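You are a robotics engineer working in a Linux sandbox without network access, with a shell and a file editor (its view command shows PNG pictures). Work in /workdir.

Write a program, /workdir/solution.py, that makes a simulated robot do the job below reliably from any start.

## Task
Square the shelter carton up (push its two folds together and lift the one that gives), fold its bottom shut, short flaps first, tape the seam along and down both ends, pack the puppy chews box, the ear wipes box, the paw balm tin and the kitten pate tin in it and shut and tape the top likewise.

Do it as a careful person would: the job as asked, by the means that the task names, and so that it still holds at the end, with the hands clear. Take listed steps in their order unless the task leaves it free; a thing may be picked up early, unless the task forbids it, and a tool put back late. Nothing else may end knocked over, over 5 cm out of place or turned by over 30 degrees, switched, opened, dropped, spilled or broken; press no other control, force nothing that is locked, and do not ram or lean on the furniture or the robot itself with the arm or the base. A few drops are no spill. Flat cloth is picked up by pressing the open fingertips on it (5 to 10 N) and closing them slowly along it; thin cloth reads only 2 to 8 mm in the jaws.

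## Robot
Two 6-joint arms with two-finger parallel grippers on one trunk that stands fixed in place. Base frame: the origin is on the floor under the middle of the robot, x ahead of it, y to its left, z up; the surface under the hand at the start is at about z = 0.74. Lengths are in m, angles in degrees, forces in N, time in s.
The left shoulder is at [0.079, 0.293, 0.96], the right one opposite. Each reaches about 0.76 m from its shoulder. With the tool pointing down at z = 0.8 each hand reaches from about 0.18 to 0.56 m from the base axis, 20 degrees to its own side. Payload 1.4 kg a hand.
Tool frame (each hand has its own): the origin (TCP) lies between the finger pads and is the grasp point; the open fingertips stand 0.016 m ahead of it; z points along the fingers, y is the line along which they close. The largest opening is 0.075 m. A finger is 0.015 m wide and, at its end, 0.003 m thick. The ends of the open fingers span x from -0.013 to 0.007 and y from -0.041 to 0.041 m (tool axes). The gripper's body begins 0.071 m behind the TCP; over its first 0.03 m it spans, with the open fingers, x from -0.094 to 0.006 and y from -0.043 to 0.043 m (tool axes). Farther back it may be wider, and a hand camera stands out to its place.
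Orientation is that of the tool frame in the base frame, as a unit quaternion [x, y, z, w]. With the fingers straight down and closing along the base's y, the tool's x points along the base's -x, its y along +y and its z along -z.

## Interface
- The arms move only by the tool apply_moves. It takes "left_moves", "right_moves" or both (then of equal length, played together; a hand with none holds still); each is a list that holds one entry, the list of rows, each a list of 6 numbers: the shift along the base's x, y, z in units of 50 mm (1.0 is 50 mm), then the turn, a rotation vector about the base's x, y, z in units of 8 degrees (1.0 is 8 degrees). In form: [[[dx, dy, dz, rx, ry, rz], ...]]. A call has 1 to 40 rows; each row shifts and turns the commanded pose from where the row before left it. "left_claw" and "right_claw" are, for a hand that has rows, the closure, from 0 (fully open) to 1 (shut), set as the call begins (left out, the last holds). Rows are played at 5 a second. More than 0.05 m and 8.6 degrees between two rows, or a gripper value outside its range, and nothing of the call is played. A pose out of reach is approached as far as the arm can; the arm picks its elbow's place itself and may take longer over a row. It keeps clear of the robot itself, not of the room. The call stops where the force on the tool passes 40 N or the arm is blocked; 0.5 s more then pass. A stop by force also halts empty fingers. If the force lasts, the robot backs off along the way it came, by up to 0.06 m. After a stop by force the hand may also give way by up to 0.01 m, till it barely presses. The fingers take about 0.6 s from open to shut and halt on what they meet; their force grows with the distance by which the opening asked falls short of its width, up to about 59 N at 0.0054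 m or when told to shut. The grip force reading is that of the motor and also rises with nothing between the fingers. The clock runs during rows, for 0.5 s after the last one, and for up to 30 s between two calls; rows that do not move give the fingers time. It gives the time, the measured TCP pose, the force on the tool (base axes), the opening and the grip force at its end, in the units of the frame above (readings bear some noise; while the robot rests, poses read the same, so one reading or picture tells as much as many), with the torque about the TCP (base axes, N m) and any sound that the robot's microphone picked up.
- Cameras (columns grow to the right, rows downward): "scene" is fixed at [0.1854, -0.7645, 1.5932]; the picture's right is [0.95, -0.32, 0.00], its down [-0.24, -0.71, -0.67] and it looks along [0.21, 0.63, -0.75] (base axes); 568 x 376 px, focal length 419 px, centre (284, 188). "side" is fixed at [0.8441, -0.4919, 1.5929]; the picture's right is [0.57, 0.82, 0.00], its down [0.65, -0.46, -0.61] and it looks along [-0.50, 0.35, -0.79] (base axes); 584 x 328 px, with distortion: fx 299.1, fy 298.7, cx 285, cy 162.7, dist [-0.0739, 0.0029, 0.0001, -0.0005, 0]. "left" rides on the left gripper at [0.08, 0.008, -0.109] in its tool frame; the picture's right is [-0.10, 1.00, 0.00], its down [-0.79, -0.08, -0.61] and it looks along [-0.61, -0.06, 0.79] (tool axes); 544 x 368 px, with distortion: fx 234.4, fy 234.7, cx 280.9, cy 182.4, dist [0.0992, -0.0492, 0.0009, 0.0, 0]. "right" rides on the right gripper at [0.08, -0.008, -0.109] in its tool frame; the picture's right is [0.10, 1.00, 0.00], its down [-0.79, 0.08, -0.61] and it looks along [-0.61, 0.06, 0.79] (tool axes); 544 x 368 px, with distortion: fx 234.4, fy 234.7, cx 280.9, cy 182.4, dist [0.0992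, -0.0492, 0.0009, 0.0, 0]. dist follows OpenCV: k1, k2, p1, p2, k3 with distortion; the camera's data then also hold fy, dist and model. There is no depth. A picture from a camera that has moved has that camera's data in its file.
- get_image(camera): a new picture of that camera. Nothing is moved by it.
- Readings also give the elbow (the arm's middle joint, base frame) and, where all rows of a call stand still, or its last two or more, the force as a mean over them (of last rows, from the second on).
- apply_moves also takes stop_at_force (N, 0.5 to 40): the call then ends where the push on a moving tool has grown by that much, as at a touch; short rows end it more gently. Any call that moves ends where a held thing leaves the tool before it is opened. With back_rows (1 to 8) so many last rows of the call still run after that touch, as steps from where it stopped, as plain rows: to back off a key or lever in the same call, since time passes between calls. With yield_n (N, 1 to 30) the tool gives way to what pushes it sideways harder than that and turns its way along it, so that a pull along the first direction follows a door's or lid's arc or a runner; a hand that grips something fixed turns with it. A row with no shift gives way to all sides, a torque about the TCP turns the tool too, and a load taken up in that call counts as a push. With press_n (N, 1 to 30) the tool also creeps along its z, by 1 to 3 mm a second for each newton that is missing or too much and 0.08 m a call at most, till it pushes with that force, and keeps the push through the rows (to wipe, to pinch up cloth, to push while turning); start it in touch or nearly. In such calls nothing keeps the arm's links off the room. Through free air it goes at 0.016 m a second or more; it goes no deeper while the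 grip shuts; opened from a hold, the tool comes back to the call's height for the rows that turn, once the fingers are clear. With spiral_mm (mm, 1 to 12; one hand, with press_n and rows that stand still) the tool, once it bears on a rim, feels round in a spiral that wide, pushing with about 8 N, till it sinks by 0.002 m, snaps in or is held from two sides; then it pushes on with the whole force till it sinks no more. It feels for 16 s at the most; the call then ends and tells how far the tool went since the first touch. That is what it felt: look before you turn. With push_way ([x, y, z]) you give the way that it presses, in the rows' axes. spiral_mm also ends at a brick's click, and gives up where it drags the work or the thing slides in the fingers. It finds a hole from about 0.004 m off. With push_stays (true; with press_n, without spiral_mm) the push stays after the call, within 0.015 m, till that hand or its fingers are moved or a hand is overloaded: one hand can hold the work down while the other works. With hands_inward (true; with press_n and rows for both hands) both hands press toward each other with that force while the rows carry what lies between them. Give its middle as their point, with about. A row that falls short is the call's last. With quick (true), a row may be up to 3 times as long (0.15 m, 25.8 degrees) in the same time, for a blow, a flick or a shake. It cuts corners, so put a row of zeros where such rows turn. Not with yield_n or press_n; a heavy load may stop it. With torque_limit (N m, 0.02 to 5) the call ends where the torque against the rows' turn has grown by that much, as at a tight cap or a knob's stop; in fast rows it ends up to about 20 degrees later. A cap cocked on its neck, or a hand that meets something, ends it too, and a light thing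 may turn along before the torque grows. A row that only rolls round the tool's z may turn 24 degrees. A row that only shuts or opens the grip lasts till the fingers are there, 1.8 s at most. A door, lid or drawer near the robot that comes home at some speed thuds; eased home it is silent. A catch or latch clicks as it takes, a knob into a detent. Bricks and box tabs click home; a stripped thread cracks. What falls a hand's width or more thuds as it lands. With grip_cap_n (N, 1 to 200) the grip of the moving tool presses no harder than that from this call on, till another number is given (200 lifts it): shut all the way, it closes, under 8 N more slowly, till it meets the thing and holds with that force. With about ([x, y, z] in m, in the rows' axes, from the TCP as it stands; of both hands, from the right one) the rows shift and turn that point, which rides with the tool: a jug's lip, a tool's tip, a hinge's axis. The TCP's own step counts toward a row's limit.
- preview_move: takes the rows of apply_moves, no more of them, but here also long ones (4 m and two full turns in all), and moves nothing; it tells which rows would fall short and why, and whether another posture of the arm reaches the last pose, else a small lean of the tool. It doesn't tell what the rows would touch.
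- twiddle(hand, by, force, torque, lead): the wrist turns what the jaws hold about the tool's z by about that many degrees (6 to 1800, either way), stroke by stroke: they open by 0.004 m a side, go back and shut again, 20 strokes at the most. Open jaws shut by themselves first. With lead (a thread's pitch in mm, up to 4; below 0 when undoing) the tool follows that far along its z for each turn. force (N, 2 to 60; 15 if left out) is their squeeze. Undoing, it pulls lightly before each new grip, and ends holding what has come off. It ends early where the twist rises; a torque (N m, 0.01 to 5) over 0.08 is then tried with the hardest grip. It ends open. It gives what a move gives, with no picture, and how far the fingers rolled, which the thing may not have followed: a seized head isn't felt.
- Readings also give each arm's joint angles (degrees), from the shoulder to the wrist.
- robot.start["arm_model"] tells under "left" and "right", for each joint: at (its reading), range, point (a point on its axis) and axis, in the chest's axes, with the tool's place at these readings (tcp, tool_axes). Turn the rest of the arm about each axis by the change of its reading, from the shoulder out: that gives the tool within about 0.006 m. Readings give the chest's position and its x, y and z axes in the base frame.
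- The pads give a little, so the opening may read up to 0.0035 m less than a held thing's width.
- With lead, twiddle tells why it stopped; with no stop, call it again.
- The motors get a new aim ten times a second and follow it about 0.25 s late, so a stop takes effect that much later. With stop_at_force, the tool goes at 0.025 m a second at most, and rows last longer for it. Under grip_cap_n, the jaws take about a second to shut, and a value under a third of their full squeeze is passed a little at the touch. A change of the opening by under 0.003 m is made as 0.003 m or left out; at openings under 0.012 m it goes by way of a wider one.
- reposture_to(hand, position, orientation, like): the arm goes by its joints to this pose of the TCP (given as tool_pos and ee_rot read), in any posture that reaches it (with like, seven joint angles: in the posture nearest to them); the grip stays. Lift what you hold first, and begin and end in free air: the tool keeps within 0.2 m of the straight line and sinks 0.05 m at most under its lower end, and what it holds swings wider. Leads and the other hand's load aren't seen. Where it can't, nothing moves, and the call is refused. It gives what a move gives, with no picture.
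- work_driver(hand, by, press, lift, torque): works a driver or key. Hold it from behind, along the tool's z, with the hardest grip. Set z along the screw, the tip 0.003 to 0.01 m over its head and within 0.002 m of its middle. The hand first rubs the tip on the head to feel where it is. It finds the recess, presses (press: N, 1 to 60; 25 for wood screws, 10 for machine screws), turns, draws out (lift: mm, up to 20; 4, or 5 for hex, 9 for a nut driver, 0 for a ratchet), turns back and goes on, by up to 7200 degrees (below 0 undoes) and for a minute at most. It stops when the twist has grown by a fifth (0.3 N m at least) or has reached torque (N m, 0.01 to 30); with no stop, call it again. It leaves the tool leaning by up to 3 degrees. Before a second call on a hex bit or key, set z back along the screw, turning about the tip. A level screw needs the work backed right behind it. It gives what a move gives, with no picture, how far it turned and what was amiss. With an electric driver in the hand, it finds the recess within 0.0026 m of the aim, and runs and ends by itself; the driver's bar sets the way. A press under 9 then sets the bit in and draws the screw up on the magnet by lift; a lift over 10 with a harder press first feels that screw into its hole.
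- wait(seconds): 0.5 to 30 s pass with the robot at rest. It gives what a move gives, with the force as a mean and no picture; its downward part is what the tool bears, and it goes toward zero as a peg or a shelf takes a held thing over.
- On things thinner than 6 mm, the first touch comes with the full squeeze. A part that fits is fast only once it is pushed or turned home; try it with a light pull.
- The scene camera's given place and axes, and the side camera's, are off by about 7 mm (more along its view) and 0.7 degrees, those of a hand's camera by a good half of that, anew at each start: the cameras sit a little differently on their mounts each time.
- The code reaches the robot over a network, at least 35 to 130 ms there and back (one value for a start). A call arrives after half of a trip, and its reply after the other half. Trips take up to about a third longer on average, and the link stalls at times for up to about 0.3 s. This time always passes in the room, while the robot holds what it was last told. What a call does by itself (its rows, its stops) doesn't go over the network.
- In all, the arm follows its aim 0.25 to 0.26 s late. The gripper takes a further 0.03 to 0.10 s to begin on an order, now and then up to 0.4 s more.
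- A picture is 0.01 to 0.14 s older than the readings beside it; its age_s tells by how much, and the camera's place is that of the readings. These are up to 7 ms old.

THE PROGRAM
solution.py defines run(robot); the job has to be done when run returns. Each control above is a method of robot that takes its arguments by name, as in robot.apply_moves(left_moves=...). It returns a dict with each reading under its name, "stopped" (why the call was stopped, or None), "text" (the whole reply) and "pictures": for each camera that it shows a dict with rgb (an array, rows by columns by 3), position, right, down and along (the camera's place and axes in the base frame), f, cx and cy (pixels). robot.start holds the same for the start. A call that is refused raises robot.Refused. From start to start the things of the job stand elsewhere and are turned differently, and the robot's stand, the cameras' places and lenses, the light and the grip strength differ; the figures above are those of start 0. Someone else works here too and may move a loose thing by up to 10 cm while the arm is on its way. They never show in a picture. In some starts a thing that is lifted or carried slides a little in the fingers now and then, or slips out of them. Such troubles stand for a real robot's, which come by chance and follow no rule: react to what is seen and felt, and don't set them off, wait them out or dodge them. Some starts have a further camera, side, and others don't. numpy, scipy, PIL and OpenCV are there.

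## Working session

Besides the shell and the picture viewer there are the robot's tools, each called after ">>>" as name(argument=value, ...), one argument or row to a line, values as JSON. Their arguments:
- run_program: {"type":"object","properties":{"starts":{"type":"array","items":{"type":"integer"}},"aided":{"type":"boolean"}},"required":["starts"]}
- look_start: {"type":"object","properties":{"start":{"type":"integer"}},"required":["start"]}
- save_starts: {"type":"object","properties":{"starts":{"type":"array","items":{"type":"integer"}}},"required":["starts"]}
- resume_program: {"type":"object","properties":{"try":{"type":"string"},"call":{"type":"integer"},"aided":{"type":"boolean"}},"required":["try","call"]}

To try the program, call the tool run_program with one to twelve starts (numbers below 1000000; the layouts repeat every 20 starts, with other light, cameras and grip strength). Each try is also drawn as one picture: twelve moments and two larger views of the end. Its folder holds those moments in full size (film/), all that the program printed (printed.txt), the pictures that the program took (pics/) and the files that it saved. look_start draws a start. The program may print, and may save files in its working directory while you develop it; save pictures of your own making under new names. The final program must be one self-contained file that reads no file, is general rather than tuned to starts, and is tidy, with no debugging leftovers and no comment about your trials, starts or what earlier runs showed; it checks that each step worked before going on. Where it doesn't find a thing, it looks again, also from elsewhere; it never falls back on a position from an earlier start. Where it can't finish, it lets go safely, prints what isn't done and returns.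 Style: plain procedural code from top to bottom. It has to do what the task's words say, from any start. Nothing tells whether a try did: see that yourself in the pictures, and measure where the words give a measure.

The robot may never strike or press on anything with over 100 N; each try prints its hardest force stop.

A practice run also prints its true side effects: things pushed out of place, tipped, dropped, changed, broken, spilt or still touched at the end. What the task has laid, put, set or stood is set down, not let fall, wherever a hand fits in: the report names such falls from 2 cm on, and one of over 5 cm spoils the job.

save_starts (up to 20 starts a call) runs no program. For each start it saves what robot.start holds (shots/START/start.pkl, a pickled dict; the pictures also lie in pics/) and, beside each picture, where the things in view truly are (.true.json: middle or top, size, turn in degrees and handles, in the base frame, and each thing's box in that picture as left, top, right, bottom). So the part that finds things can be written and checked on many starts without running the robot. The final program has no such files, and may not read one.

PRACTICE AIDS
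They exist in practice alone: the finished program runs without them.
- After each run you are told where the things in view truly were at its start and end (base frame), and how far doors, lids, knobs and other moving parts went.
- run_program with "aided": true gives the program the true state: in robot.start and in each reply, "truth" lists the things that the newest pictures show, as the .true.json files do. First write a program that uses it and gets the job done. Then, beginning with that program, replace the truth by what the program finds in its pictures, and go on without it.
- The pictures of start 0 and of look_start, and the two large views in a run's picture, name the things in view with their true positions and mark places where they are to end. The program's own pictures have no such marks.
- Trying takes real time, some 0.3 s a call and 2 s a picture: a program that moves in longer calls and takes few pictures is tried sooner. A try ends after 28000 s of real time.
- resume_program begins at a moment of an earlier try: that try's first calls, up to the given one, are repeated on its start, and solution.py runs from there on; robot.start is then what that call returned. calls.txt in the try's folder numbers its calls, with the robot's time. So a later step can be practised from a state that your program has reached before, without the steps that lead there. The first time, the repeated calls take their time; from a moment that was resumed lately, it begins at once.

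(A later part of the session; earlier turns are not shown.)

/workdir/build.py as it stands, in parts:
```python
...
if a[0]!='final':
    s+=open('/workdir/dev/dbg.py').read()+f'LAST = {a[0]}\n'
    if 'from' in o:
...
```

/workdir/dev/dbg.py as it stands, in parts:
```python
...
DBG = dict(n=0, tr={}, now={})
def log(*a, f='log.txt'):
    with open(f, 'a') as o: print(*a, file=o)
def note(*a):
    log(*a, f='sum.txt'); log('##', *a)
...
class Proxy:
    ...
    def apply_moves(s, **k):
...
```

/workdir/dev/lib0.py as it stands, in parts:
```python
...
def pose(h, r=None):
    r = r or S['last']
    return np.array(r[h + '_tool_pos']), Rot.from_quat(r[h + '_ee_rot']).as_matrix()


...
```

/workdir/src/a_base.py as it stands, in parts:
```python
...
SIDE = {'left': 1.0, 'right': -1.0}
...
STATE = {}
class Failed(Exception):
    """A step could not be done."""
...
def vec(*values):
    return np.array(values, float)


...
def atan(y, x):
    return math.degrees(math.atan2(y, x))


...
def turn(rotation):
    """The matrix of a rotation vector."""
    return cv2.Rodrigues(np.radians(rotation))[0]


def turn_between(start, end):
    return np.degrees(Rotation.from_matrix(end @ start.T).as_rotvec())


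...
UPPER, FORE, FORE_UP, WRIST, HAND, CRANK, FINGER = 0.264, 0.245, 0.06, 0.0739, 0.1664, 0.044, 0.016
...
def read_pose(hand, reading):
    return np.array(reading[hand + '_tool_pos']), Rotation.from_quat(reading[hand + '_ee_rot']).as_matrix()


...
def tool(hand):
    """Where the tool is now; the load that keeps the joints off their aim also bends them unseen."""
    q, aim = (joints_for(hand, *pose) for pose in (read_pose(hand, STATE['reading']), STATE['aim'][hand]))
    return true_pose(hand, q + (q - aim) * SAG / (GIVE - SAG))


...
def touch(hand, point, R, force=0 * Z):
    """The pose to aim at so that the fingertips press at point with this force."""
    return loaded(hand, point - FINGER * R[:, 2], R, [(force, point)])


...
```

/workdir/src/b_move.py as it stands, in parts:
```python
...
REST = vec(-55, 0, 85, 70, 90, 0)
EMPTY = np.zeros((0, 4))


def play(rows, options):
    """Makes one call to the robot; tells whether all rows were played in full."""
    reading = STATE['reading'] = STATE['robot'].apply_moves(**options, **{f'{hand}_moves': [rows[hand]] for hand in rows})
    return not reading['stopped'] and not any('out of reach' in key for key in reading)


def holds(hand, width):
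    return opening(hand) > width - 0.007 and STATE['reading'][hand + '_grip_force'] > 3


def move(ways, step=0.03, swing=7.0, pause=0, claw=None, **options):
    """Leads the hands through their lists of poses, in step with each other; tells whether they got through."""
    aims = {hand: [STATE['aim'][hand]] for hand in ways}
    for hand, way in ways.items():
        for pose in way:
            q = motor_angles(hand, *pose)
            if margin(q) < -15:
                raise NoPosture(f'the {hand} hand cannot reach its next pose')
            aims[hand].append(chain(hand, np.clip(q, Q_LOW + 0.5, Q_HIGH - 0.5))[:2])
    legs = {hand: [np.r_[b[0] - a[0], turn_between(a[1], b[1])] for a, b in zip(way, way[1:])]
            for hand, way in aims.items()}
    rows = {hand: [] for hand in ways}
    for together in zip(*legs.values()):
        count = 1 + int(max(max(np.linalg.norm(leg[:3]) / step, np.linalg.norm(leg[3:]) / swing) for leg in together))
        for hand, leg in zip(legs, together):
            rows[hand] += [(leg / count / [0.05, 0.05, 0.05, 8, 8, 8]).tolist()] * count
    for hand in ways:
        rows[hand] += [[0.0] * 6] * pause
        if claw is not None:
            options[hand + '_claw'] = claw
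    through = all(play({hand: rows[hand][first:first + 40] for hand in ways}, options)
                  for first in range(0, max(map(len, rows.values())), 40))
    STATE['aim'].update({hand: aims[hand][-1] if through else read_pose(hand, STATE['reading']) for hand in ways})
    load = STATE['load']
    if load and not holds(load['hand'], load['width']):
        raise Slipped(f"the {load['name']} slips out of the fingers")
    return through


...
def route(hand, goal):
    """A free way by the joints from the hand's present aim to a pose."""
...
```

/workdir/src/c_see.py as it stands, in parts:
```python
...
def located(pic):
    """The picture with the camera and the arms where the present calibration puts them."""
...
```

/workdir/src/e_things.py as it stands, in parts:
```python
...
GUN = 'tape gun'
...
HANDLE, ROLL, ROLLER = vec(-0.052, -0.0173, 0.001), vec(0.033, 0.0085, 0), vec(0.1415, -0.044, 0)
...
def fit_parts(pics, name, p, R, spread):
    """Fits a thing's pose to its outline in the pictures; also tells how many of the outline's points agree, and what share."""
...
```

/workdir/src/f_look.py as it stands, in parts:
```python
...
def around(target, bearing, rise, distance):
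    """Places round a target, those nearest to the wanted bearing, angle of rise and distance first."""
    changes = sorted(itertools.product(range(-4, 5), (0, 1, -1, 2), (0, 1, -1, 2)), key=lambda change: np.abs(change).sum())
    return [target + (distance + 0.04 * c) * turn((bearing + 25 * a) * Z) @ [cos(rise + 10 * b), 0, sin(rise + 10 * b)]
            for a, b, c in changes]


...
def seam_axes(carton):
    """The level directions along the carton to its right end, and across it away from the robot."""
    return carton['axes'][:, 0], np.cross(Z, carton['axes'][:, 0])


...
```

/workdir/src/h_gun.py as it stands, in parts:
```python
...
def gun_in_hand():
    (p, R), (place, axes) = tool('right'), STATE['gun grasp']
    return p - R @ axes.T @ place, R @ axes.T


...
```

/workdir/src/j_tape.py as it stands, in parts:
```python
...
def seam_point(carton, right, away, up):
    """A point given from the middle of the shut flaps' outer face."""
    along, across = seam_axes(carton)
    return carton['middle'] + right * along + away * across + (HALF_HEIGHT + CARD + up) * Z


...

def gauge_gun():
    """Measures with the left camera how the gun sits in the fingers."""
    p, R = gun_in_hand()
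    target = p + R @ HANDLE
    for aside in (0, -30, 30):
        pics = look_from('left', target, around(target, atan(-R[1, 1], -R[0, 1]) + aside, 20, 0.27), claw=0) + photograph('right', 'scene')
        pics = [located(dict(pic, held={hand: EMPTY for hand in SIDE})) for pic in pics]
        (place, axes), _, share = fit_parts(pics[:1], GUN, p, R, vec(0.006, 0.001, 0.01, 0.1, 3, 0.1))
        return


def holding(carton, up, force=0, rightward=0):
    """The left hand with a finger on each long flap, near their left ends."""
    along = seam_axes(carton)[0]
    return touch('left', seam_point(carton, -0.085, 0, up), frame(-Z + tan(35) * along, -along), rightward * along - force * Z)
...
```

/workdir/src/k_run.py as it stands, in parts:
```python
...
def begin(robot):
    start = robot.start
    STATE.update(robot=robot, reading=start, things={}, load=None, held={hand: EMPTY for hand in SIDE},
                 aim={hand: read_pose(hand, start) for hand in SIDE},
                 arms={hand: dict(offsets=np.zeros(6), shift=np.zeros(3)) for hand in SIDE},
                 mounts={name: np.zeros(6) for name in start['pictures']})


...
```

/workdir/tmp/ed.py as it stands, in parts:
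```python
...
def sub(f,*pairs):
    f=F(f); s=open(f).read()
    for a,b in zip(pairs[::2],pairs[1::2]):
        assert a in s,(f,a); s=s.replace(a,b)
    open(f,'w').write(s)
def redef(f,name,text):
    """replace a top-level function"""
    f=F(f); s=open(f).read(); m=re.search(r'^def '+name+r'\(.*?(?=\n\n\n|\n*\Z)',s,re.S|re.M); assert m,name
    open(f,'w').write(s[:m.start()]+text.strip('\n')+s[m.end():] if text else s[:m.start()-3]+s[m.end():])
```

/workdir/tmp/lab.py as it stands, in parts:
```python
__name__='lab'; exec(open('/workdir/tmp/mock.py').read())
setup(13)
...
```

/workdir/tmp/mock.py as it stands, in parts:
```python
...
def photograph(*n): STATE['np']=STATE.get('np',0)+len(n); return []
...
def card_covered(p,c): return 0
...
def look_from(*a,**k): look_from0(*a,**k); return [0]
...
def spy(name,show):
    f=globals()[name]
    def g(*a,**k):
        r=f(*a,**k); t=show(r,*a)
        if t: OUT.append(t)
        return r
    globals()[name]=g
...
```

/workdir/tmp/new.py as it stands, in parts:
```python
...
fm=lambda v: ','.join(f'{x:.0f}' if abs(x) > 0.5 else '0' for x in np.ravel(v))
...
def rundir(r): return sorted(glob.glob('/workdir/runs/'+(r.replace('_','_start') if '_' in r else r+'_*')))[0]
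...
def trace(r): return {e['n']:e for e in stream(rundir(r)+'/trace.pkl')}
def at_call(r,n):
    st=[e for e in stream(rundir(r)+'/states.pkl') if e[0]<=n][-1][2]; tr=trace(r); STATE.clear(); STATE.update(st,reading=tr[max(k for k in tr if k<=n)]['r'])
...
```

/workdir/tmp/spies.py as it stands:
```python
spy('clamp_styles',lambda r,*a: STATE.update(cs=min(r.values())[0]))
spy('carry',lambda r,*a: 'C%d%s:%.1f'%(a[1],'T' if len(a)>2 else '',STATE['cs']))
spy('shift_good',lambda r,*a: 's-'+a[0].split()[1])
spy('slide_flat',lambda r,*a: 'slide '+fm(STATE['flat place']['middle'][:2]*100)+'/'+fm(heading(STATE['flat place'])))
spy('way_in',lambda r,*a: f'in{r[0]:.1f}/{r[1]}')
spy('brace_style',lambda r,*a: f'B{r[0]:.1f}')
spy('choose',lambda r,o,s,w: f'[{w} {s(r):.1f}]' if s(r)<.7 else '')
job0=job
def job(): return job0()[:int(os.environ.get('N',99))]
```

```bash
cd /workdir; cp -r src bak/src_06; cat dev/dbg.py; cat tmp/new.py; cat tmp/mock.py; cat tmp/all.sh; cat tmp/ed.py
```

```text
# ================================================================ DEBUG LAYER (dev builds only)
import pickle, base64, sys, time, traceback
np.set_printoptions(precision=4, suppress=True, linewidth=200)
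fm = lambda v: ','.join(f'{x:.0f}' if abs(x) > 0.5 else '0' for x in np.ravel(v))
DBG = dict(n=0, tr={}, now={})
def log(*a, f='log.txt'):
    with open(f, 'a') as o: print(*a, file=o)
def note(*a):
    log(*a, f='sum.txt'); log('##', *a)
def short(t): return t['name'].replace('shelter carton ', '')
def true_carton(tr):
    th = [tr[n]['now'] if n != 'back wall' else 180 - tr[n]['now'] for n in ('left wall', 'right wall', 'back wall') if n in tr]
    if not th: return None
    names = ['front', 'back', 'left', 'right']
    c = dict(middle=0 * Z, axes=np.eye(3), shear=th[0], **{e: np.array([(tr.get(f'{w} {e} flap') or DBG['tr'].get(f'{w} {e} flap') or {'now': 0})['now'] for w in names], float) for e in ('bottom', 'top')})
    mids = panels(c)[0]; A = []; B = []
    for i, w in enumerate(names):
        for j, n in enumerate(('shelter carton' if w == 'front' else w + ' wall', w + ' bottom flap', w + ' top flap')):
            if n in tr: A.append(mids[3 * i + j]); B.append(tr[n]['centre'])
    if len(A) < 3: return None
    A = np.array(A); B = np.array(B)
    if np.linalg.svd(A - A.mean(0))[1][1] < 0.03: return None
    R = Rotation.align_vectors(B - B.mean(0), A - A.mean(0))[0].as_matrix()
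    return dict(c, middle=B.mean(0) - R @ A.mean(0), axes=R)
def show_carton(c):
    R = c['axes']; f = np.cross(Z, R[:, 0])
    return f"C {fm(c['middle'] * 1000)} y{heading(c):.0f} p{atan(R[2, 1], R[:, 1] @ f):.0f} r{np.degrees(np.arcsin(R[2, 0])):.0f} s{c['shear']:.0f} b{fm(c['bottom'])} t{fm(c['top'])}"
def caller():
    names = [f.name for f in traceback.extract_stack()[:-2] if f.name not in ('move', 'together', 'g', 'grip', 'roll', 'play', '<genexpr>')]
    return names[-1]
def caller2(): return [f.name for f in traceback.extract_stack()[:-3] if f.name not in ('move', 'together', 'g', 'grip', 'roll', '<listcomp>', 'play', '<genexpr>')][-1]
pick0 = pick
def pick(name, *a):
    DBG.update(name=name, picking=1); r = pick0(name, *a); DBG['picking'] = 0
    (log if r else note)(f"   {DBG['n']} pick {name.split()[1]} {a[0]} {fm(a[1:])} {r}"); return r
class Proxy:
    def __init__(s, r): s.r = r; s.start = r.start; s.Refused = r.Refused; s.keep(r.start)
    def keep(s, r):
        DBG['now'] = {short(t): t for t in r.get('truth') or []}
        for n in (*GOODS, 'red tape gun'):
            if n in DBG['now'] and 'arms' in STATE and 'left_tool_pos' in r:
                q = np.array(DBG['now'][n]['centre']); hs = [STATE['load']['hand']] if STATE.get('load') and n.endswith(STATE['load']['name']) else []
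                if hs:
                    p, R = true_pose(hs[0], joints_for(hs[0], *read_pose(hs[0], r))); q = R.T @ (q - p)
                was = DBG.setdefault('rel', {}).get(n)
                if not was or was[0] != hs or DBG.get('picking'): DBG['rel'][n] = hs, q
                elif np.linalg.norm(q - was[1]) > 0.011: (log if (caller2() == 'release' and np.linalg.norm(q - was[1]) < 0.022) or ('gun' in n and hs and np.linalg.norm(q - was[1]) < 0.016) or (not hs and n in GOODS and n not in STATE['things']) else note)(f"   *{DBG['n']} {caller2()} {n.split()[-2]} {'slid' if hs else 'moved'} {fm((q - was[1]) * 1000)}"); DBG['rel'][n] = hs, q
        DBG['tr'].update(DBG['now']); c = true_carton(DBG['now']); o = DBG.get('carton')
        if c and o and caller2() in ('travel', 'pack', 'release', 'photograph', 'take_gun', 'lay_gun', 'pick') and (np.linalg.norm(c['middle'] - o['middle']) > 0.006 or abs(heading(c) - heading(o)) > 3): note(f"   *{DBG['n']} {caller2()} carton moved {fm((c['middle'] - o['middle']) * 1000)} y{heading(c) - heading(o):.0f}")
        if c: DBG['carton'] = c
        return c
    def apply_moves(s, **k):
        r = s.r.apply_moves(**k); DBG['n'] += 1; c = s.keep(r); o = f"{DBG['n']} {caller()}"
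        for h in SIDE:
            if h + '_moves' in k:
                p, R = true_pose(h, joints_for(h, *read_pose(h, r)))
                o += f" |{h[0]} {fm((p + FINGER * R[:, 2]) * 1000)} F{fm(r[h + '_contact_force'])}" + (f" w{r[h + '_gripper_width'] * 1000:.0f}" if h + '_claw' in k else '')
        if c and show_carton(c) != DBG.get('said'): DBG['said'] = show_carton(c); o += ' | ' + DBG['said']
        log(o)
        odd = {a: b for a, b in r.items() if b and a not in ('text', 'clock', 'truth', 'pictures') and not a.startswith(('left_', 'right_', 'chest', 'left joints', 'right joints', 'stops so far', 'stopped in'))}
        if odd:
            text = ' '.join(f'{a}: {b}'[:70] for a, b in odd.items())
            (log if list(odd) == ['heard'] and set(text[7:].split(', ')) <= {'rip', 'snap'} else note)(f"   !{DBG['n']} {caller()} {text}")
        with open('trace.pkl', 'ab') as f: pickle.dump(dict(n=DBG['n'], k=k, r={a: b for a, b in r.items() if a not in ('pictures', 'text')}), f)
        return r
    def get_image(s, **k):
        r = s.r.get_image(**k); DBG['n'] += 1; s.keep(r); return r
def spy(name, show):
    f = globals()[name]
    def g(*a, **k):
        r = f(*a, **k); t = show(r, *a)
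        if t: note(f"   {DBG['n']} {t}")
        return r
    globals()[name] = g
recover0 = recover_load
def recover_load(): note(f"   {DBG['n']} SLIPPED {STATE['load']['name']}"); recover0()
check0 = check_carton
def check_carton(*a):
    try: check0(*a); DBG.pop('share', 0)
    except Displaced: note(f"   {DBG['n']} DISPLACED {DBG.pop('share', 0):.2f}"); raise
def plain_state(): return {k: v for k, v in STATE.items() if k not in ('robot', 'reading', 'last look')}
def keep_pic(pic, *a):
    pickle.dump(dict(pic={k: v for k, v in pic.items() if k not in ('rgb', 'warm', 'light', 'green')}, state=plain_state(), tr=DBG['tr'], carton=DBG.get('carton'),
                     reading={a: b for a, b in STATE['reading'].items() if a not in ('pictures', 'text', 'truth')}), open(f"s{DBG['n']:03d}_{pic['name']}.pkl", 'wb'))
    cv2.imwrite(f"s{DBG['n']:03d}_{pic['name']}.png", pic['rgb'][..., ::-1])
def keep_state(*a):
    with open('states.pkl', 'ab') as f: pickle.dump((DBG['n'], None, plain_state()), f)
def say_spot(r, pics, name, near, within):
    if within == 0.14 and not r: return
    t = DBG['tr'].get('red tape gun' if name == GUN else name)
    if not r: return f'spot {name} FAILED'
    p, R = STATE['things'][name]
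    if not t: return f'spot {name.split()[1]} {r:.2f} {fm(p[:2] * 1000)}'
    e = (p - t['centre'])[:2] * 1000; a = 0 if name.endswith('tin') else wrap(atan(R[1, 0], R[0, 0]) - t['yaw'], 90)
    text = f"spot {name.split()[1]} {r:.2f} err {fm(e)} a{a:.0f}"
    if r < 0.6 or np.abs(e).max() > 9 or abs(a) > 5: return text
    log('##', text)
def say_carton(c, *a):
    t = DBG.get('carton'); end = upper_end(c)
    if not t: return f"look {DBG.get('share', 0):.2f} " + show_carton(c)
    sh = DBG.pop('share', 0); text = f"look {sh:.2f} err {fm((c['middle'] - t['middle']) * 1000)} y{heading(c) - heading(t):.0f} s{c['shear'] - t['shear']:.0f} f{fm(c[end] - t[end])} TRUE {show_carton(t)}"
    if not a and not sh: return text.split(' y')[0]
    if sh < 0.6 or np.abs(c['middle'] - t['middle']).max() > 0.008 or abs(heading(c) - heading(t)) > 3 or abs(c['shear'] - t['shear']) > 4: return text
    log('##', text)
spy('prepared', keep_pic); spy('move', keep_state); spy('spot', say_spot); spy('look_at_carton', say_carton)
spy('bare_spots', lambda r, *a: r and f'bare {r}'); spy('in_carton', lambda r, n: not r and 'not seen in carton')
spy('fit_carton', lambda r, *a: DBG.update(share=max(r[1], DBG.get('share', 0))))
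spy('calibrate', lambda r, *a: f'calibrated {r:.2f} ' + say_carton(STATE['carton']))
FIRST, LAST, RESUME, EXTRA = 0, 99, None, None
def run(robot):
    robot = Proxy(robot)
    if RESUME:
        options = pickle.loads(base64.b64decode(RESUME))
        _, DBG['n'], state = min(options, key=lambda o: abs(o[0] - robot.start['clock'])); STATE.update(state, robot=robot, reading=robot.start); STATE.setdefault('load', dict(hand='right', name=GUN, width=0.022, origin=state['taken at']) if len(state['held']['right']) > 8 else None); STATE['room'][:2] = furniture(STATE['edge'], STATE['room'][0][1])
    else: begin(robot)
    try:
        for k, (name, f) in list(enumerate(job()))[FIRST:LAST + 1]:
            with open('states.pkl', 'ab') as o: pickle.dump((DBG['n'], k, plain_state()), o)
            log(f"## {k} {name} @{DBG['n']} t{STATE['reading']['clock']:.0f}"); print(f"[{k}@{DBG['n']}]", end='', file=open('sum.txt', 'a')); attempt(f)
        with open('states.pkl', 'ab') as o: pickle.dump((DBG['n'], LAST + 1, plain_state()), o)
        if EXTRA: EXTRA()
        note(f"END @{DBG['n']} t{STATE['reading']['clock']:.0f}")
    except Exception as e:
        note(f"FAIL @{DBG['n']} {e!r} " + '<'.join(x.name + ':' + str(x.lineno) for x in traceback.extract_tb(e.__traceback__)[-1:0:-1] if x.name != 'g'))
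import pickle, json, glob, sys, os, time
for f in sorted(glob.glob('/workdir/src/*.py')): exec(open(f).read())
np.set_printoptions(precision=4, suppress=True, linewidth=200)
fm=lambda v: ','.join(f'{x:.0f}' if abs(x) > 0.5 else '0' for x in np.ravel(v))
def load_start(s): return pickle.load(open(f'/workdir/shots/{s}/start.pkl','rb'))
def start_truth(s):
    d={}
    for f in glob.glob(f'/workdir/shots/{s}/pics/*.true.json'):
        for t in json.load(open(f))['things']: d[t['name'].replace('shelter carton ','')]=t
    return d
class Fake: pass
def fresh(st):
    r=Fake(); r.start=st; STATE.clear()
    STATE.update(robot=r,reading=st,arms={h:dict(offsets=np.zeros(6),shift=np.zeros(3)) for h in SIDE},mounts={n:np.zeros(6) for n in st['pictures']},held={h:np.zeros((0,4)) for h in SIDE},aim={h:read_pose(h,st) for h in SIDE},things={})
def old_shot(f):
    f=f.rsplit('.',1)[0]; d=pickle.load(open(f+'.pkl','rb')); p=d['pic']; p['rgb']=cv2.imread(f+'.png')[...,::-1].copy(); STATE['reading']=d['last']; return prepared(f.split('_')[-1],p)
def rundir(r): return sorted(glob.glob('/workdir/runs/'+(r.replace('_','_start') if '_' in r else r+'_*')))[0]
def stream(f):
    with open(f,'rb') as o:
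        while True:
            try: yield pickle.load(o)
            except EOFError: return
def trace(r): return {e['n']:e for e in stream(rundir(r)+'/trace.pkl')}
def at_call(r,n):
    st=[e for e in stream(rundir(r)+'/states.pkl') if e[0]<=n][-1][2]; tr=trace(r); STATE.clear(); STATE.update(st,reading=tr[max(k for k in tr if k<=n)]['r'])
def shot(r,n):
    f=glob.glob(f'{rundir(r)}/s{n:03d}_*.pkl')[0]; d=pickle.load(open(f,'rb')); STATE.clear(); STATE.update(d['state'],reading=d['reading'])
    p=prepared(d['pic']['name'],dict(d['pic'],rgb=cv2.imread(f[:-3]+'png')[...,::-1].copy())); p['tr']=d['tr']; p['true']=d['carton']; return p
"""kinematic run of the whole job without perception: python3 tmp/mock.py layouts..."""
exec(open('/workdir/tmp/new.py').read())
import traceback
LAY=pickle.load(open('/workdir/tmp/lay.pkl','rb'))
class Mock:
    class Refused(Exception): pass
    def __init__(s,start): s.start=start; s.r={k:v for k,v in start.items() if k!='pictures'}; s.r['stopped']=None; s.c={h:read_pose(h,start) for h in SIDE}; s.n=0
    def apply_moves(s,**k):
        for h in SIDE:
            if h+'_moves' in k:
                p,R=s.c[h]; rows=k[h+'_moves'][0]; assert 1<=len(rows)<=40
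                for row in rows:
                    assert np.linalg.norm(row[:3])<=1.0001 and np.linalg.norm(row[3:])<=1.07,row
                    p=p+np.array(row[:3])*.05; R=turn(np.array(row[3:])*8)@R
                s.c[h]=p,R; s.r[h+'_tool_pos']=list(p); s.r[h+'_ee_rot']=list(Rotation.from_matrix(R).as_quat())
                tp=true_pose(h,joints_for(h,p,R))[0]; e=next((v for a,v in UNL[::-1] if np.linalg.norm(a-tp)<.0004),None)
                if e: p,R=chain(h,motor_angles(h,*e))[:2]; s.r[h+'_tool_pos']=list(p); s.r[h+'_ee_rot']=list(Rotation.from_matrix(R).as_quat())
                if h+'_claw' in k:
                    w=(1-k[h+'_claw'])*.075
                    for n,(c,A) in STATE['things'].items():
                        if np.linalg.norm((c+A@HANDLE if n==GUN else c)-true_pose(h,joints_for(h,p,R))[0])<.025: w=max(w,.022 if n==GUN else 2*GOODS[n][1][0])
                    s.r[h+'_gripper_width']=w; s.r[h+'_grip_force']=10
        s.n+=1; s.r['clock']+=.7+.2*len(rows); return dict(s.r)
UNL=[]; loaded0=loaded
def loaded(h,p,R,F):
    o=loaded0(h,p,R,F); UNL.append((o[0],(p,R))); del UNL[:-80]; return o
def photograph(*n): STATE['np']=STATE.get('np',0)+len(n); return []
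def table_beside(*a): return .13
def spot(*a,**k): return 1.0
def in_carton(*a): return True
def visible(*a): return np.zeros(1)
def card_covered(p,c): return 0
def bare_spots(*a): return 0
look_from0=look_from
def look_from(*a,**k): look_from0(*a,**k); return [0]
def fit_carton(pics,g): fit_carton.k=getattr(fit_carton,'k',0)+1; return g,1-fit_carton.k*1e-5
def TUBES(l):
    c={tuple(t['centre']) for f in glob.glob(f'/workdir/shots/{l}/pics/*.true.json') for t in json.load(open(f))['things'] if t['name']=='treat tube'}
    if not c: return []
    c=vec(*min(c)); i=LAY[l]['into']; return [c+k*.11*i-.012*(k>1)*np.cross(Z,i) for k in range(3)]
def survey():
    e=LAY[L]; STATE['carton']=dict(middle=e['c'],axes=turn(e['yaw']*Z),shear=2.,bottom=np.zeros(4),top=np.zeros(4)); i=e['into']; A=np.array([i,np.cross(Z,i),Z])
    edge=vec(*e['c'][:2],TABLE); edge=edge+(e['edge']-edge@i)*i; STATE.update(edge=edge,inward=i,room=furniture(edge,A))
    for n,t in e['items'].items(): STATE['things'][n]=vec(*t['centre']),turn(t['yaw']*Z)
    R=turn(e['gy']*Z); STATE['things'][GUN]=vec(*e['hub'],TABLE+GUN_HEIGHT)-R@ROLL,R
    STATE['room']+=[(vec(*c[:2],TABLE),np.eye(3),(.026,.033,.085)) for c in TUBES(L)]
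    for h in SIDE: grip(h,1); rest(h)
OUT=[]
def spy(name,show):
    f=globals()[name]
    def g(*a,**k):
        r=f(*a,**k); t=show(r,*a)
        if t: OUT.append(t)
        return r
    globals()[name]=g
if os.path.exists('/workdir/tmp/spies.py'): exec(open('/workdir/tmp/spies.py').read())
def setup(l):
    global L; L=l%20; STATE.clear(); OUT.clear(); m=Mock(load_start(L)); begin(m)
    if l>=20:
        d=np.random.default_rng(l)
        for h in SIDE:
            q=joints_for(h,*read_pose(h,m.r)); STATE['arms'][h]['offsets']=np.clip(d.normal(0,1,6),-1.8,1.8)*[.25,.3,.25,1.5,1.5,2.6]+[0,.5,0,-1.5,0,0]; STATE['arms'][h]['shift']=chain(h,q)[0]-true_pose(h,q)[0]
    return m
if __name__=='__main__':
  for l in map(int,sys.argv[1:]):
    m=setup(l); t0=time.time()
    for k,(name,f) in enumerate(job()):
        try: f()
        except Failed as e: OUT.append(f'FAIL {k} {name}: {e} @'+'<'.join(f'{x.name}:{x.lineno}' for x in traceback.extract_tb(e.__traceback__)[-1:0:-1] if x.name!='g')); break
    print(l,f"{m.r['clock']:.0f}s {m.n}c {STATE.get('np')}p cpu{time.time()-t0:.0f}",*OUT,flush=True)
export OMP_NUM_THREADS=1 OPENBLAS_NUM_THREADS=1; cd /workdir; python3 tmp/mock.py ${1:-0 1 2 3 4 5 6 7 8 9} > tmp/o0 2>&1 & python3 tmp/mock.py ${2:-10 11 12 13 14 15 16 17 18 19} > tmp/o1 2>&1; wait; cat tmp/o0 tmp/o1
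import glob,re
def F(k): return glob.glob(f'/workdir/src/{k}_*.py')[0] if len(k)==1 else k
def sub(f,*pairs):
    f=F(f); s=open(f).read()
    for a,b in zip(pairs[::2],pairs[1::2]):
        assert a in s,(f,a); s=s.replace(a,b)
    open(f,'w').write(s)
def redef(f,name,text):
    """replace a top-level function"""
    f=F(f); s=open(f).read(); m=re.search(r'^def '+name+r'\(.*?(?=\n\n\n|\n*\Z)',s,re.S|re.M); assert m,name
    open(f,'w').write(s[:m.start()]+text.strip('\n')+s[m.end():] if text else s[:m.start()-3]+s[m.end():])
```

```bash
cd /workdir; cat > tmp/ds.py <<'E'
exec(open('/workdir/tmp/new.py').read())
for r in sys.argv[1:]:
    tr=trace(r)
    for n,e in tr.items():
        odd={a:b for a,b in e['r'].items() if b and ('reach' in a or 'stop' in a)}
        if e['r'].get('stopped') or any('reach' in a for a in e['r']):
            print(r,n,{h:len(e['k'][h+'_moves'][0]) for h in SIDE if h+'_moves' in e['k']},str(odd)[:600])
E
python3 tmp/ds.py 062_3 062_6 062_5 062_33 062_4 062_2; ls runs | tail -12
```

```text
062_3 168 {'left': 7, 'right': 7} {'right hand out of reach, approached as far as the arm can': 'row 7 (row 7: the arm would meet the other arm; short by 0.005 m and 1.0 degrees)'}
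062_3 250 {'left': 1} {'stopped': 'stopped in row 1 (left hand): the force on the tool passed its limit at 41 N (the readings are from after the stop); the commanded pose is now the measured one', 'stops so far': '1, the hardest at 41 N', 'stopped in row 1 (left hand)': 'the force on the tool passed its limit at 41 N (the readings are from after the stop); the commanded pose is now the measured one'}
062_3 286 {'left': 18} {'left hand out of reach, approached as far as the arm can': "row 18 (row 18: the arm would meet the robot's body; short by 0.004 m and 1.0 degrees)", 'stops so far': '1, the hardest at 41 N'}
062_3 420 {'left': 33, 'right': 33} {'stopped': 'stopped in row 24 (left hand): the force on the tool passed its limit at 46 N (the readings are from after the stop); the commanded pose is now the measured one', 'stops so far': '2, the hardest at 46 N', 'stopped in row 24 (left hand)': 'the force on the tool passed its limit at 46 N (the readings are from after the stop); the commanded pose is now the measured one'}
062_3 429 {'left': 34, 'right': 34} {'stopped': 'stopped in row 21 (left hand): the force on the tool passed its limit at 45 N (the readings are from after the stop); the commanded pose is now the measured one', 'stops so far': '3, the hardest at 46 N', 'stopped in row 21 (left hand)': 'the force on the tool passed its limit at 45 N (the readings are from after the stop); the commanded pose is now the measured one'}
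062_3 430 {'left': 20, 'right': 20} {'stopped': 'stopped in row 8 (left hand): the force on the tool passed its limit at 45 N (the readings are from after the stop); the commanded pose is now the measured one', 'stops so far': '4, the hardest at 46 N', 'stopped in row 8 (left hand)': 'the force on the tool passed its limit at 45 N (the readings are from after the stop); the commanded pose is now the measured one'}
062_3 438 {'left': 35, 'right': 35} {'stopped': 'stopped in row 23 (left hand): the force on the tool passed its limit at 40 N (the readings are from after the stop); the commanded pose is now the measured one', 'stops so far': '5, the hardest at 46 N', 'stopped in row 23 (left hand)': 'the force on the tool passed its limit at 40 N (the readings are from after the stop); the commanded pose is now the measured one'}
062_3 439 {'left': 19, 'right': 19} {'stopped': 'stopped in row 8 (left hand): the force on the tool passed its limit at 43 N (the readings are from after the stop); the commanded pose is now the measured one', 'stops so far': '6, the hardest at 46 N', 'stopped in row 8 (left hand)': 'the force on the tool passed its limit at 43 N (the readings are from after the stop); the commanded pose is now the measured one'}
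062_6 104 {'left': 18, 'right': 18} {'right hand out of reach, approached as far as the arm can': "row 7 (row 7: the arm would meet the robot's body; short by 0.009 m and 4.0 degrees)"}
062_6 105 {'left': 19, 'right': 19} {'right hand out of reach, approached as far as the arm can': "row 1 (row 1: the arm would meet the robot's body; short by 0.007 m and 6.0 degrees)"}
062_5 224 {'left': 20} {'left hand out of reach, approached as far as the arm can': "row 20 (row 20: the arm would meet the robot's body; short by 0.01 m and 2.0 degrees)"}
062_5 317 {'right': 12} {'stopped': 'stopped in row 1 (right hand): the held thing left the tool; the commanded pose is now the measured one', 'stopped in row 1 (right hand)': 'the held thing left the tool; the commanded pose is now the measured one'}
062_33 224 {'left': 8} {'stopped': 'stopped in row 8 (left hand): the held thing left the tool; the commanded pose is now the measured one', 'stopped in row 8 (left hand)': 'the held thing left the tool; the commanded pose is now the measured one'}
062_start0
062_start2
062_start3
062_start33
062_start4
062_start5
062_start6
062_start9
063_start4
064_start4
065_start33
066_start5
```

```bash
cd /workdir; cat > tmp/ds2.py <<'E'
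exec(open('/workdir/tmp/new.py').read())
def back(r,n0,n1,h):
    """commanded pose after call n0 inferred from the reading after call n1 (free air), minus reading at n0"""
    tr=trace(r); p,R=read_pose(h,tr[n1]['r'])
    for n in sorted((k for k in tr if n0<k<=n1),reverse=True):
        for row in tr[n]['k'].get(h+'_moves',[[]])[0][::-1]:
            p=p-np.array(row[:3])*.05; R=turn(-np.array(row[3:])*8)@R
    q,S=read_pose(h,tr[n0]['r']); print(r,n0,n1,h,'cmd-read',fm((p-q)*1000),fm(turn_between(S,R)),'F',fm(tr[n0]['r'][h+'_contact_force']))
    return p,R
for r,n0 in (('062_3',168),('062_3',250),('062_3',286),('062_3',420),('062_6',105),('062_5',224),('062_5',317),('062_33',224)):
    tr=trace(r); L={int(l.split()[0]):l.split()[1] for l in open(rundir(r)+'/log.txt') if l[0].isdigit()}
    for h in SIDE:
        ns=[n for n in tr if n>n0 and L.get(n)=='travel' and h+'_moves' in tr[n]['k']]
        if ns: back(r,n0,ns[0],h)
E
python3 tmp/ds2.py; grep -E '^(249|250|251|252|419|420|421|422) ' runs/062_start3/log.txt | cut -c1-170
```

```text
062_3 168 174 left cmd-read 1,18,-20 6,0,0 F 0,1,13
062_3 168 176 right cmd-read -6,-6,0 0,-4,2 F 1,0,-4
062_3 250 262 left cmd-read -1,6,-9 2,0,0 F -3,4,14
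062_3 250 251 right cmd-read 2,2,-5 3,-5,-3 F 0,-1,-4
062_3 286 287 left cmd-read -2,2,-3 1,0,0 F 2,-2,1
062_3 286 289 right cmd-read 0,1,0 0,0,0 F 0,0,0
062_3 420 424 left cmd-read 6,8,-13 3,-2,2 F -2,2,6
062_3 420 422 right cmd-read -18,3,-13 0,5,1 F 1,-2,5
062_6 105 107 left cmd-read 1,-26,20 -7,0,-2 F -1,8,-1
062_6 105 109 right cmd-read -10,19,9 7,1,2 F -1,-9,-1
062_5 224 225 left cmd-read -1,2,0 0,0,0 F 0,-1,-1
062_5 224 227 right cmd-read 0,1,0 0,0,0 F 0,1,-1
062_5 317 327 left cmd-read 0,0,0 0,0,0 F 0,0,0
062_5 317 318 right cmd-read 0,-1,1 0,0,0 F -1,0,0
062_33 224 225 left cmd-read -1,0,0 0,0,0 F 1,0,-1
062_33 224 230 right cmd-read -1,-1,0 0,0,0 F -1,0,0
249 hold_flaps |l 345,-74,902 F-6,7,31 w37 | C 413,-165,866 y39 p-90 r0 s90 b90,90,90,90 t-3,2,0,0
250 hold_flaps |l 345,-80,910 F-3,4,14 w30 | C 415,-167,866 y39 p-90 r-0 s90 b90,90,90,90 t-1,1,0,0
251 travel |r 548,-332,1058 F1,-1,-3
252 lay_tape |l 343,-83,905 F-5,7,24 |r 524,-302,1049 F2,0,-4 | C 413,-168,866 y39 p-90 r-0 s90 b90,90,90,90 t0,0,0,0
419 travel |r 506,-182,941 F-2,0,0 w0
420 push_long_flaps |l 333,-179,908 F-2,2,6 |r 491,-190,916 F1,-2,5 | C 404,-176,792 y-4 p90 r0 s90 b90,90,90,90 t4,12,79,79
421 push_long_flaps |l 357,-161,929 F1,-1,0 |r 442,-173,928 F0,0,-1 | C 414,-166,792 y-8 p90 r0 s90 b90,90,90,90 t2,4,79,79
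422 travel |r 325,-331,927 F0,1,0
```

```bash
cd /workdir; cat > tmp/e.py <<'E'
exec(open('tmp/ed.py').read())
redef('b','play','''
def play(rows, options):
    """Makes one call to the robot and keeps track of the hands' aims; tells whether all rows were played in full."""
    reading = STATE['reading'] = STATE['robot'].apply_moves(**options, **{f'{hand}_moves': [rows[hand]] for hand in rows})
    for hand in rows:
        p, R = STATE['aim'][hand]
        for row in np.array(rows[hand]) * ROW_UNITS:
            p, R = p + row[:3], turn(row[3:]) @ R
        if reading['stopped']:
            p, R = read_pose(hand, reading)
            p, R = touch(hand, p + FINGER * R[:, 2], R, -np.array(reading[hand + '_contact_force']))
            STATE['doubt'][hand] = 1
        STATE['aim'][hand] = p, R
    return not reading['stopped'] and not any('out of reach' in key for key in reading)
''')
sub('b',"EMPTY = np.zeros((0, 4))","ROW_UNITS = vec(0.05, 0.05, 0.05, 8, 8, 8)\nEMPTY = np.zeros((0, 4))","(leg / count / [0.05, 0.05, 0.05, 8, 8, 8])","(leg / count / ROW_UNITS)",
"    STATE['aim'].update({hand: aims[hand][-1] if through else read_pose(hand, STATE['reading']) for hand in ways})\n","")
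redef('b','travel','''
def refine_aim(hand):
    """After a stop the robot's aim is known only roughly; it is averaged from where the hand comes to rest in free air."""
    (p, R), (place, axes), share = STATE['aim'][hand], read_pose(hand, STATE['reading']), STATE['doubt'][hand]
    STATE['aim'][hand] = p + share * (place - p), turn(share * turn_between(R, axes)) @ R
    STATE['doubt'][hand] = share / (1 + share) * (share > 0.15)


def travel(hand, goal, claw=None):
    """Takes a hand through free air to a pose."""
    for _ in range(3):
        through = move({hand: route(hand, goal)}, step=0.045, swing=8.4, claw=claw)
        if through and STATE['doubt'][hand] and not len(STATE['held'][hand]):
            refine_aim(hand)
            move({hand: [goal]})
        p, R = tool(hand)
        if through or np.linalg.norm(p - goal[0]) < 0.012:
            return
        move({hand: [(p + 0.02 * (X + Z), R)]})
    raise Failed(f'the {hand} hand was stopped on its way')
''')
sub('k',"aim={hand: read_pose(hand, start) for hand in SIDE},","aim={hand: read_pose(hand, start) for hand in SIDE}, doubt={hand: 0 for hand in SIDE},")
sub('/workdir/dev/dbg.py',"STATE.setdefault('load',","STATE.setdefault('doubt', dict(left=0, right=0)); STATE.setdefault('load',")
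E
python3 tmp/e.py; cat > tmp/t.py <<'E'
exec(open('/workdir/tmp/new.py').read())
for r,n,hs in (('062_3',250,['left']),('062_3',420,SIDE),('062_5',317,['right']),('062_33',224,['left'])):
    at_call(r,n)
    for h in hs:
        p,R=read_pose(h,STATE['reading']); q,S=touch(h,p+FINGER*R[:,2],R,-np.array(STATE['reading'][h+'_contact_force'])); print(r,n,h,fm((q-p)*1000),fm(turn_between(R,S)))
E
python3 tmp/t.py
```

```text
062_3 250 left -1,-2,-9 0,1,0
062_3 420 left 7,8,-12 3,-2,2
062_3 420 right -19,2,-15 0,5,1
062_5 317 right 3,0,0 0,-1,0
062_33 224 left -4,1,0 0,1,0
```

```bash
cd /workdir; ls runs/066_start5 runs/065_start33 | head -40; cat runs/066_start5/sum.txt; cat tmp/mont.py; cat build.py; ls dev
```

```text
runs/065_start33:
calls.txt
film
film.png
log.txt
pics
printed.txt
solution.py
states.pkl
sum.txt
trace.pkl

runs/066_start5:
calls.txt
film
film.png
log.txt
pics
printed.txt
s143_right.pkl
s143_right.png
s144_left.pkl
s144_left.png
s145_scene.pkl
s145_scene.png
s146_side.pkl
s146_side.png
solution.py
states.pkl
sum.txt
{'name': 'red tape gun', 'centre': [0.559, -0.336, 1.021], 'size': [0.307, 0.125, 0.058], 'yaw': 97.0, 'tilt': 93, 'foot_top_z': [0.861, 1.181], 'handles': [[0.55, -0.332, 1.115]]}
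END @146 t303
import sys, cv2, numpy as np, os
out=sys.argv[1]; cols=int(sys.argv[2]); s=float(sys.argv[3]); ims=[]
for f in sys.argv[4:]:
    im=cv2.imread(f); im=cv2.resize(im,None,fx=s,fy=s,interpolation=cv2.INTER_CUBIC if s>1 else cv2.INTER_AREA)
    cv2.putText(im,os.path.basename(f)[:-4],(4,16),0,0.55,(0,255,255),1); ims.append(im)
H=max(i.shape[0] for i in ims); W=max(i.shape[1] for i in ims)
ims=[cv2.copyMakeBorder(i,0,H-i.shape[0],0,W-i.shape[1],0) for i in ims]
while len(ims)%cols: ims.append(ims[0]*0)
cv2.imwrite(out,np.vstack([np.hstack(ims[i:i+cols]) for i in range(0,len(ims),cols)]))
"""build.py final | build.py LAST [extra.py] | build.py LAST [extra.py] from=RUN step=K (or call=N first=K)"""
import sys,glob,pickle,base64,re,py_compile
a=[x for x in sys.argv[1:] if '=' not in x]; o=dict(x.split('=') for x in sys.argv[1:] if '=' in x)
s=''.join(open(f).read() for f in sorted(glob.glob('/workdir/src/*.py')))
def states(d):
    with open(d+'/states.pkl','rb') as f:
        while True:
            try: yield pickle.load(f)
            except EOFError: return
if a[0]!='final':
    s+=open('/workdir/dev/dbg.py').read()+f'LAST = {a[0]}\n'
    if 'from' in o:
        opts=[]
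        for i,name in enumerate(o['from'].split(',')):
          for d in sorted(glob.glob('/workdir/runs/'+(name.replace('_','_start') if '_' in name else name+'_*'))):
            hit=[e for e in states(d) if (e[1]==int(o['step']) if 'step' in o else e[0]==int(o['call'].split(',')[i]))]
            if not hit: continue
            n,k,st=hit[-1]; clock=[float(l.split()[1]) for l in open(d+'/calls.txt') if l.startswith(f'{n} ')][0]
            opts.append((clock,n,st)); print('resume',d.split('/')[-1],'call',n)
        s+=f"FIRST = {o.get('first',o.get('step',99))}\nRESUME = {base64.b64encode(pickle.dumps(opts))!r}\n"
    for f in a[1:]: s+=open(f).read()
open('/workdir/solution.py','w').write(s); py_compile.compile('/workdir/solution.py',doraise=True)
col.py
dbg.py
e1.py
e10.py
e11.py
e12.py
e13.py
e14.py
e15.py
e16.py
e17.py
e18.py
e19.py
e2.py
e20.py
e21.py
e22.py
e23.py
e24.py
e25.py
e3.py
e4.py
e5.py
e6.py
e7.py
e8.py
e9.py
find.py
fit.py
gun.py
kin.py
lib0.py
lib1.py
sq.py
st.py
trav.py
vis.py
x1.py
x2.py
x_ends.py
x_gun.py
x_short.py
```

```bash
cd /workdir; cat dev/x_gun.py; python3 tmp/mont.py tmp/m.png 2 0.9 runs/066_start5/s143_right.png runs/066_start5/s144_left.png; for r in 0 3 5 33 2 9; do grep -E '^## (9|19) ' runs/062_start$r/log.txt | tr '\n' ' '; echo; done
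```

```text
def EXTRA():
    photograph('right', 'left', *fixed_cameras()); note(DBG['tr'].get('red tape gun'))
## 9 tape the bottom @139 t295 ## 19 tape the top @356 t808 
## 9 tape the bottom @138 t311 
## 9 tape the bottom @129 t271 
## 9 tape the bottom @127 t269 
## 9 tape the bottom @140 t295 
```

View /workdir/tmp/m.png

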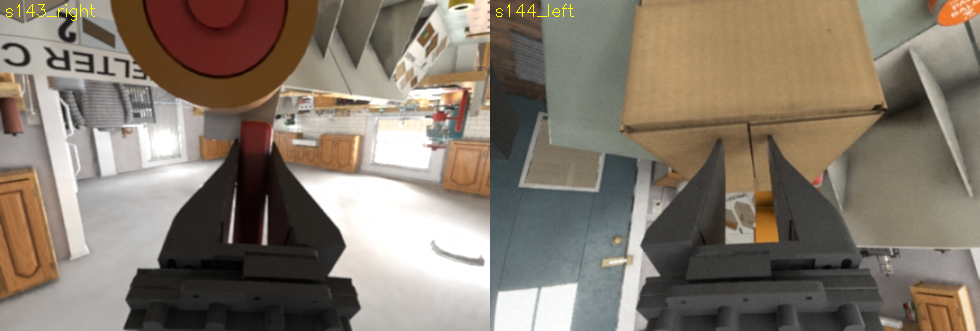

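```bash
cd /workdir; cat > tmp/e.py <<'E'
exec(open('tmp/ed.py').read())
redef('j','gauge_gun','''
def gauge_gun():
    """Measures with the left camera how the gun sits in the fingers."""
    p, R = gun_in_hand()
    target = p + R @ HANDLE
    for aside in (0, -30, 30):
        pics = look_from('left', target, around(target, atan(-R[1, 1], -R[0, 1]) + aside, 20, 0.27), claw=0) + photograph('right')
        pics = [located(dict(pic, held={hand: EMPTY for hand in SIDE})) for pic in pics]
        (place, axes), _, share = fit_parts(pics, GUN, p, R, vec(0.006, 0.001, 0.01, 0.1, 3, 0.1))
        if share > 0.4:
            p, R = tool('right')
            STATE['gun grasp'] = axes.T @ (p - place), axes.T @ R
            return
''')
sub('/workdir/dev/dbg.py',"FIRST, LAST, RESUME, EXTRA = 0","""def gun_off(p, R, t):
    \"\"\"true minus believed: along the gun at its middle; sideways at handle, middle, roller\"\"\"
    c, h = R.T @ (t['centre'] - p), R.T @ (t['handles'][0] - p)
    return vec(c[0], c[1], h[2], c[2], c[2] + (c[2] - h[2]) * 0.1415 / (c[0] - h[0])) * 1000
gauge0 = gauge_gun
def gauge_gun():
    was = gun_in_hand(); gauge0(); t = DBG['tr']['red tape gun']; note(f"   {DBG['n']} gauge {fm(gun_off(*was, t))} -> {fm(gun_off(*gun_in_hand(), t))}")
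def say_roller(e, right, up):
    t, c = DBG['now'].get('red tape gun'), DBG.get('carton'); p, R = gun_in_hand()
    if t and c and 'handles' in t:
        o = gun_off(p, R, t); q = p + R @ (ROLLER + o[[0, 1, 4]] / 1000)
        log(f"##    roller {fm(vec(right, up) * 1000)} err {fm(e * 1000)} true {fm(np.array([*seam_axes(c), Z]) @ (q - seam_point(c, right, 0, up)) * 1000)} trim {fm(STATE['trim'] * 1000)} felt {fm(STATE['felt'] * 1000)}")
spy('roller_error', say_roller)
FIRST, LAST, RESUME, EXTRA = 0""")
sub('/workdir/tmp/mock.py',"def card_covered(p,c): return 0","def card_covered(p,c): return 0\ndef located(p): return p\ndef fit_parts(pics,n,p,R,s): return (p,R),99,1","return [0]","return [{}]")
E
python3 tmp/e.py; sh tmp/all.sh "20 26 46" "28 48 21" | cut -c1-400
```

```text
20 786s 281c 78p cpu31 s-pate slide 39,-18/-4 C0T:1.0 C37:1.0 B1.3 C7T:1.0 C0T:1.0 in0.8/24 s-chews in0.8/24 in0.6/-18 s-wipes in0.6/-18 in0.7/-12 in0.7/-12 C37:1.0 B1.3
26 821s 298c 80p cpu43 s-chews s-pate slide 35,-12/-4 C-8T:1.0 C31:1.0 B1.0 C7T:1.0 C7T:1.0 in0.8/24 s-chews in0.8/24 in0.7/-18 s-wipes in0.7/-18 in0.7/-12 s-balm in0.7/-12 in0.7/-12 C31:1.0 B0.1
46 821s 298c 80p cpu43 s-chews s-pate slide 35,-12/-4 C-16T:1.0 C31:1.0 B0.9 C7T:1.0 C7T:1.0 in0.8/24 s-chews in0.8/24 in0.7/-18 s-wipes in0.7/-18 in0.7/-12 s-balm in0.7/-12 in0.7/-12 C31:1.0 B0.1
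28 797s 281c 78p cpu41 s-balm s-pate slide 36,-16/0 C0T:1.0 C32:1.0 B1.1 C7T:0.8 C7T:0.9 in0.8/24 s-chews in0.8/24 in0.7/-18 in0.7/-12 in0.7/-12 C32:1.0 B0.5
48 791s 281c 78p cpu39 s-balm s-pate slide 36,-16/0 C0T:1.0 C32:1.0 B1.1 C7T:1.0 [tip the carton 0.6] C7T:0.6 in0.8/24 s-chews in0.8/24 in0.7/-18 in0.7/-12 in0.7/-12 C32:1.0 B0.6
21 842s 298c 80p cpu50 s-wipes s-pate slide 38,-18/-20 [tip the carton 0.7] C-16T:0.7 C35:1.0 B1.1 C7T:0.8 C0T:1.0 in0.7/24 s-chews in0.7/24 in0.6/-18 s-wipes in0.6/-18 in0.7/-12 s-balm in0.7/-12 in0.7/-12 C35:1.0 B0.7
```

```bash
cd /workdir; cat tmp/spots.py; python3 tmp/mont.py tmp/m.png 2 0.9 runs/062_start2/s056*.png runs/062_start2/s242*.png runs/062_start9/s041*.png runs/062_start9/s043*.png
```

```text
"""re-run spot on all saved hand pictures of runs: spots.py RUN..."""
exec(open('/workdir/tmp/new.py').read())
res={}
for r in sys.argv[1:]:
  for d in sorted(glob.glob('/workdir/runs/'+r.replace('_','_start')+'*')):
    rr=d.split('/')[-1].replace('start','')
    for f in sorted(glob.glob(d+'/s???_[lr]*.pkl')):
        n=int(f.split('/')[-1][1:4]); pic=shot(rr,n)
        if 'edge' not in STATE or not STATE['arms']['left']['offsets'].any(): continue
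        for name in GOODS:
            if name not in pic['tr']: continue
            c=np.array(pic['tr'][name]['centre']); P=coloured_parts(name)[0][1]+c
            if c[2]>0.759 or np.linalg.norm(c-pic['eye'][0])>0.3 or not visible(pic,P).all() or (box_hits(pic['eye'][0],unit(P-pic['eye'][0]),boxes(*carton_boxes()))<np.linalg.norm(P-pic['eye'][0],axis=1)).any(): continue
            s=spot([pic],name,c,0.16); e=(STATE['things'][name][0]-c)[:2]*1000 if s else [0,0]
            res.setdefault(name,[]).append((round(s,2),f'{rr}:{n}',fm(e)))
for k,v in res.items(): print(k,len(v),'median',np.median([x[0] for x in v]),' '.join(f'{a}@{b}({c})' for a,b,c in sorted(v)[:6]))
```

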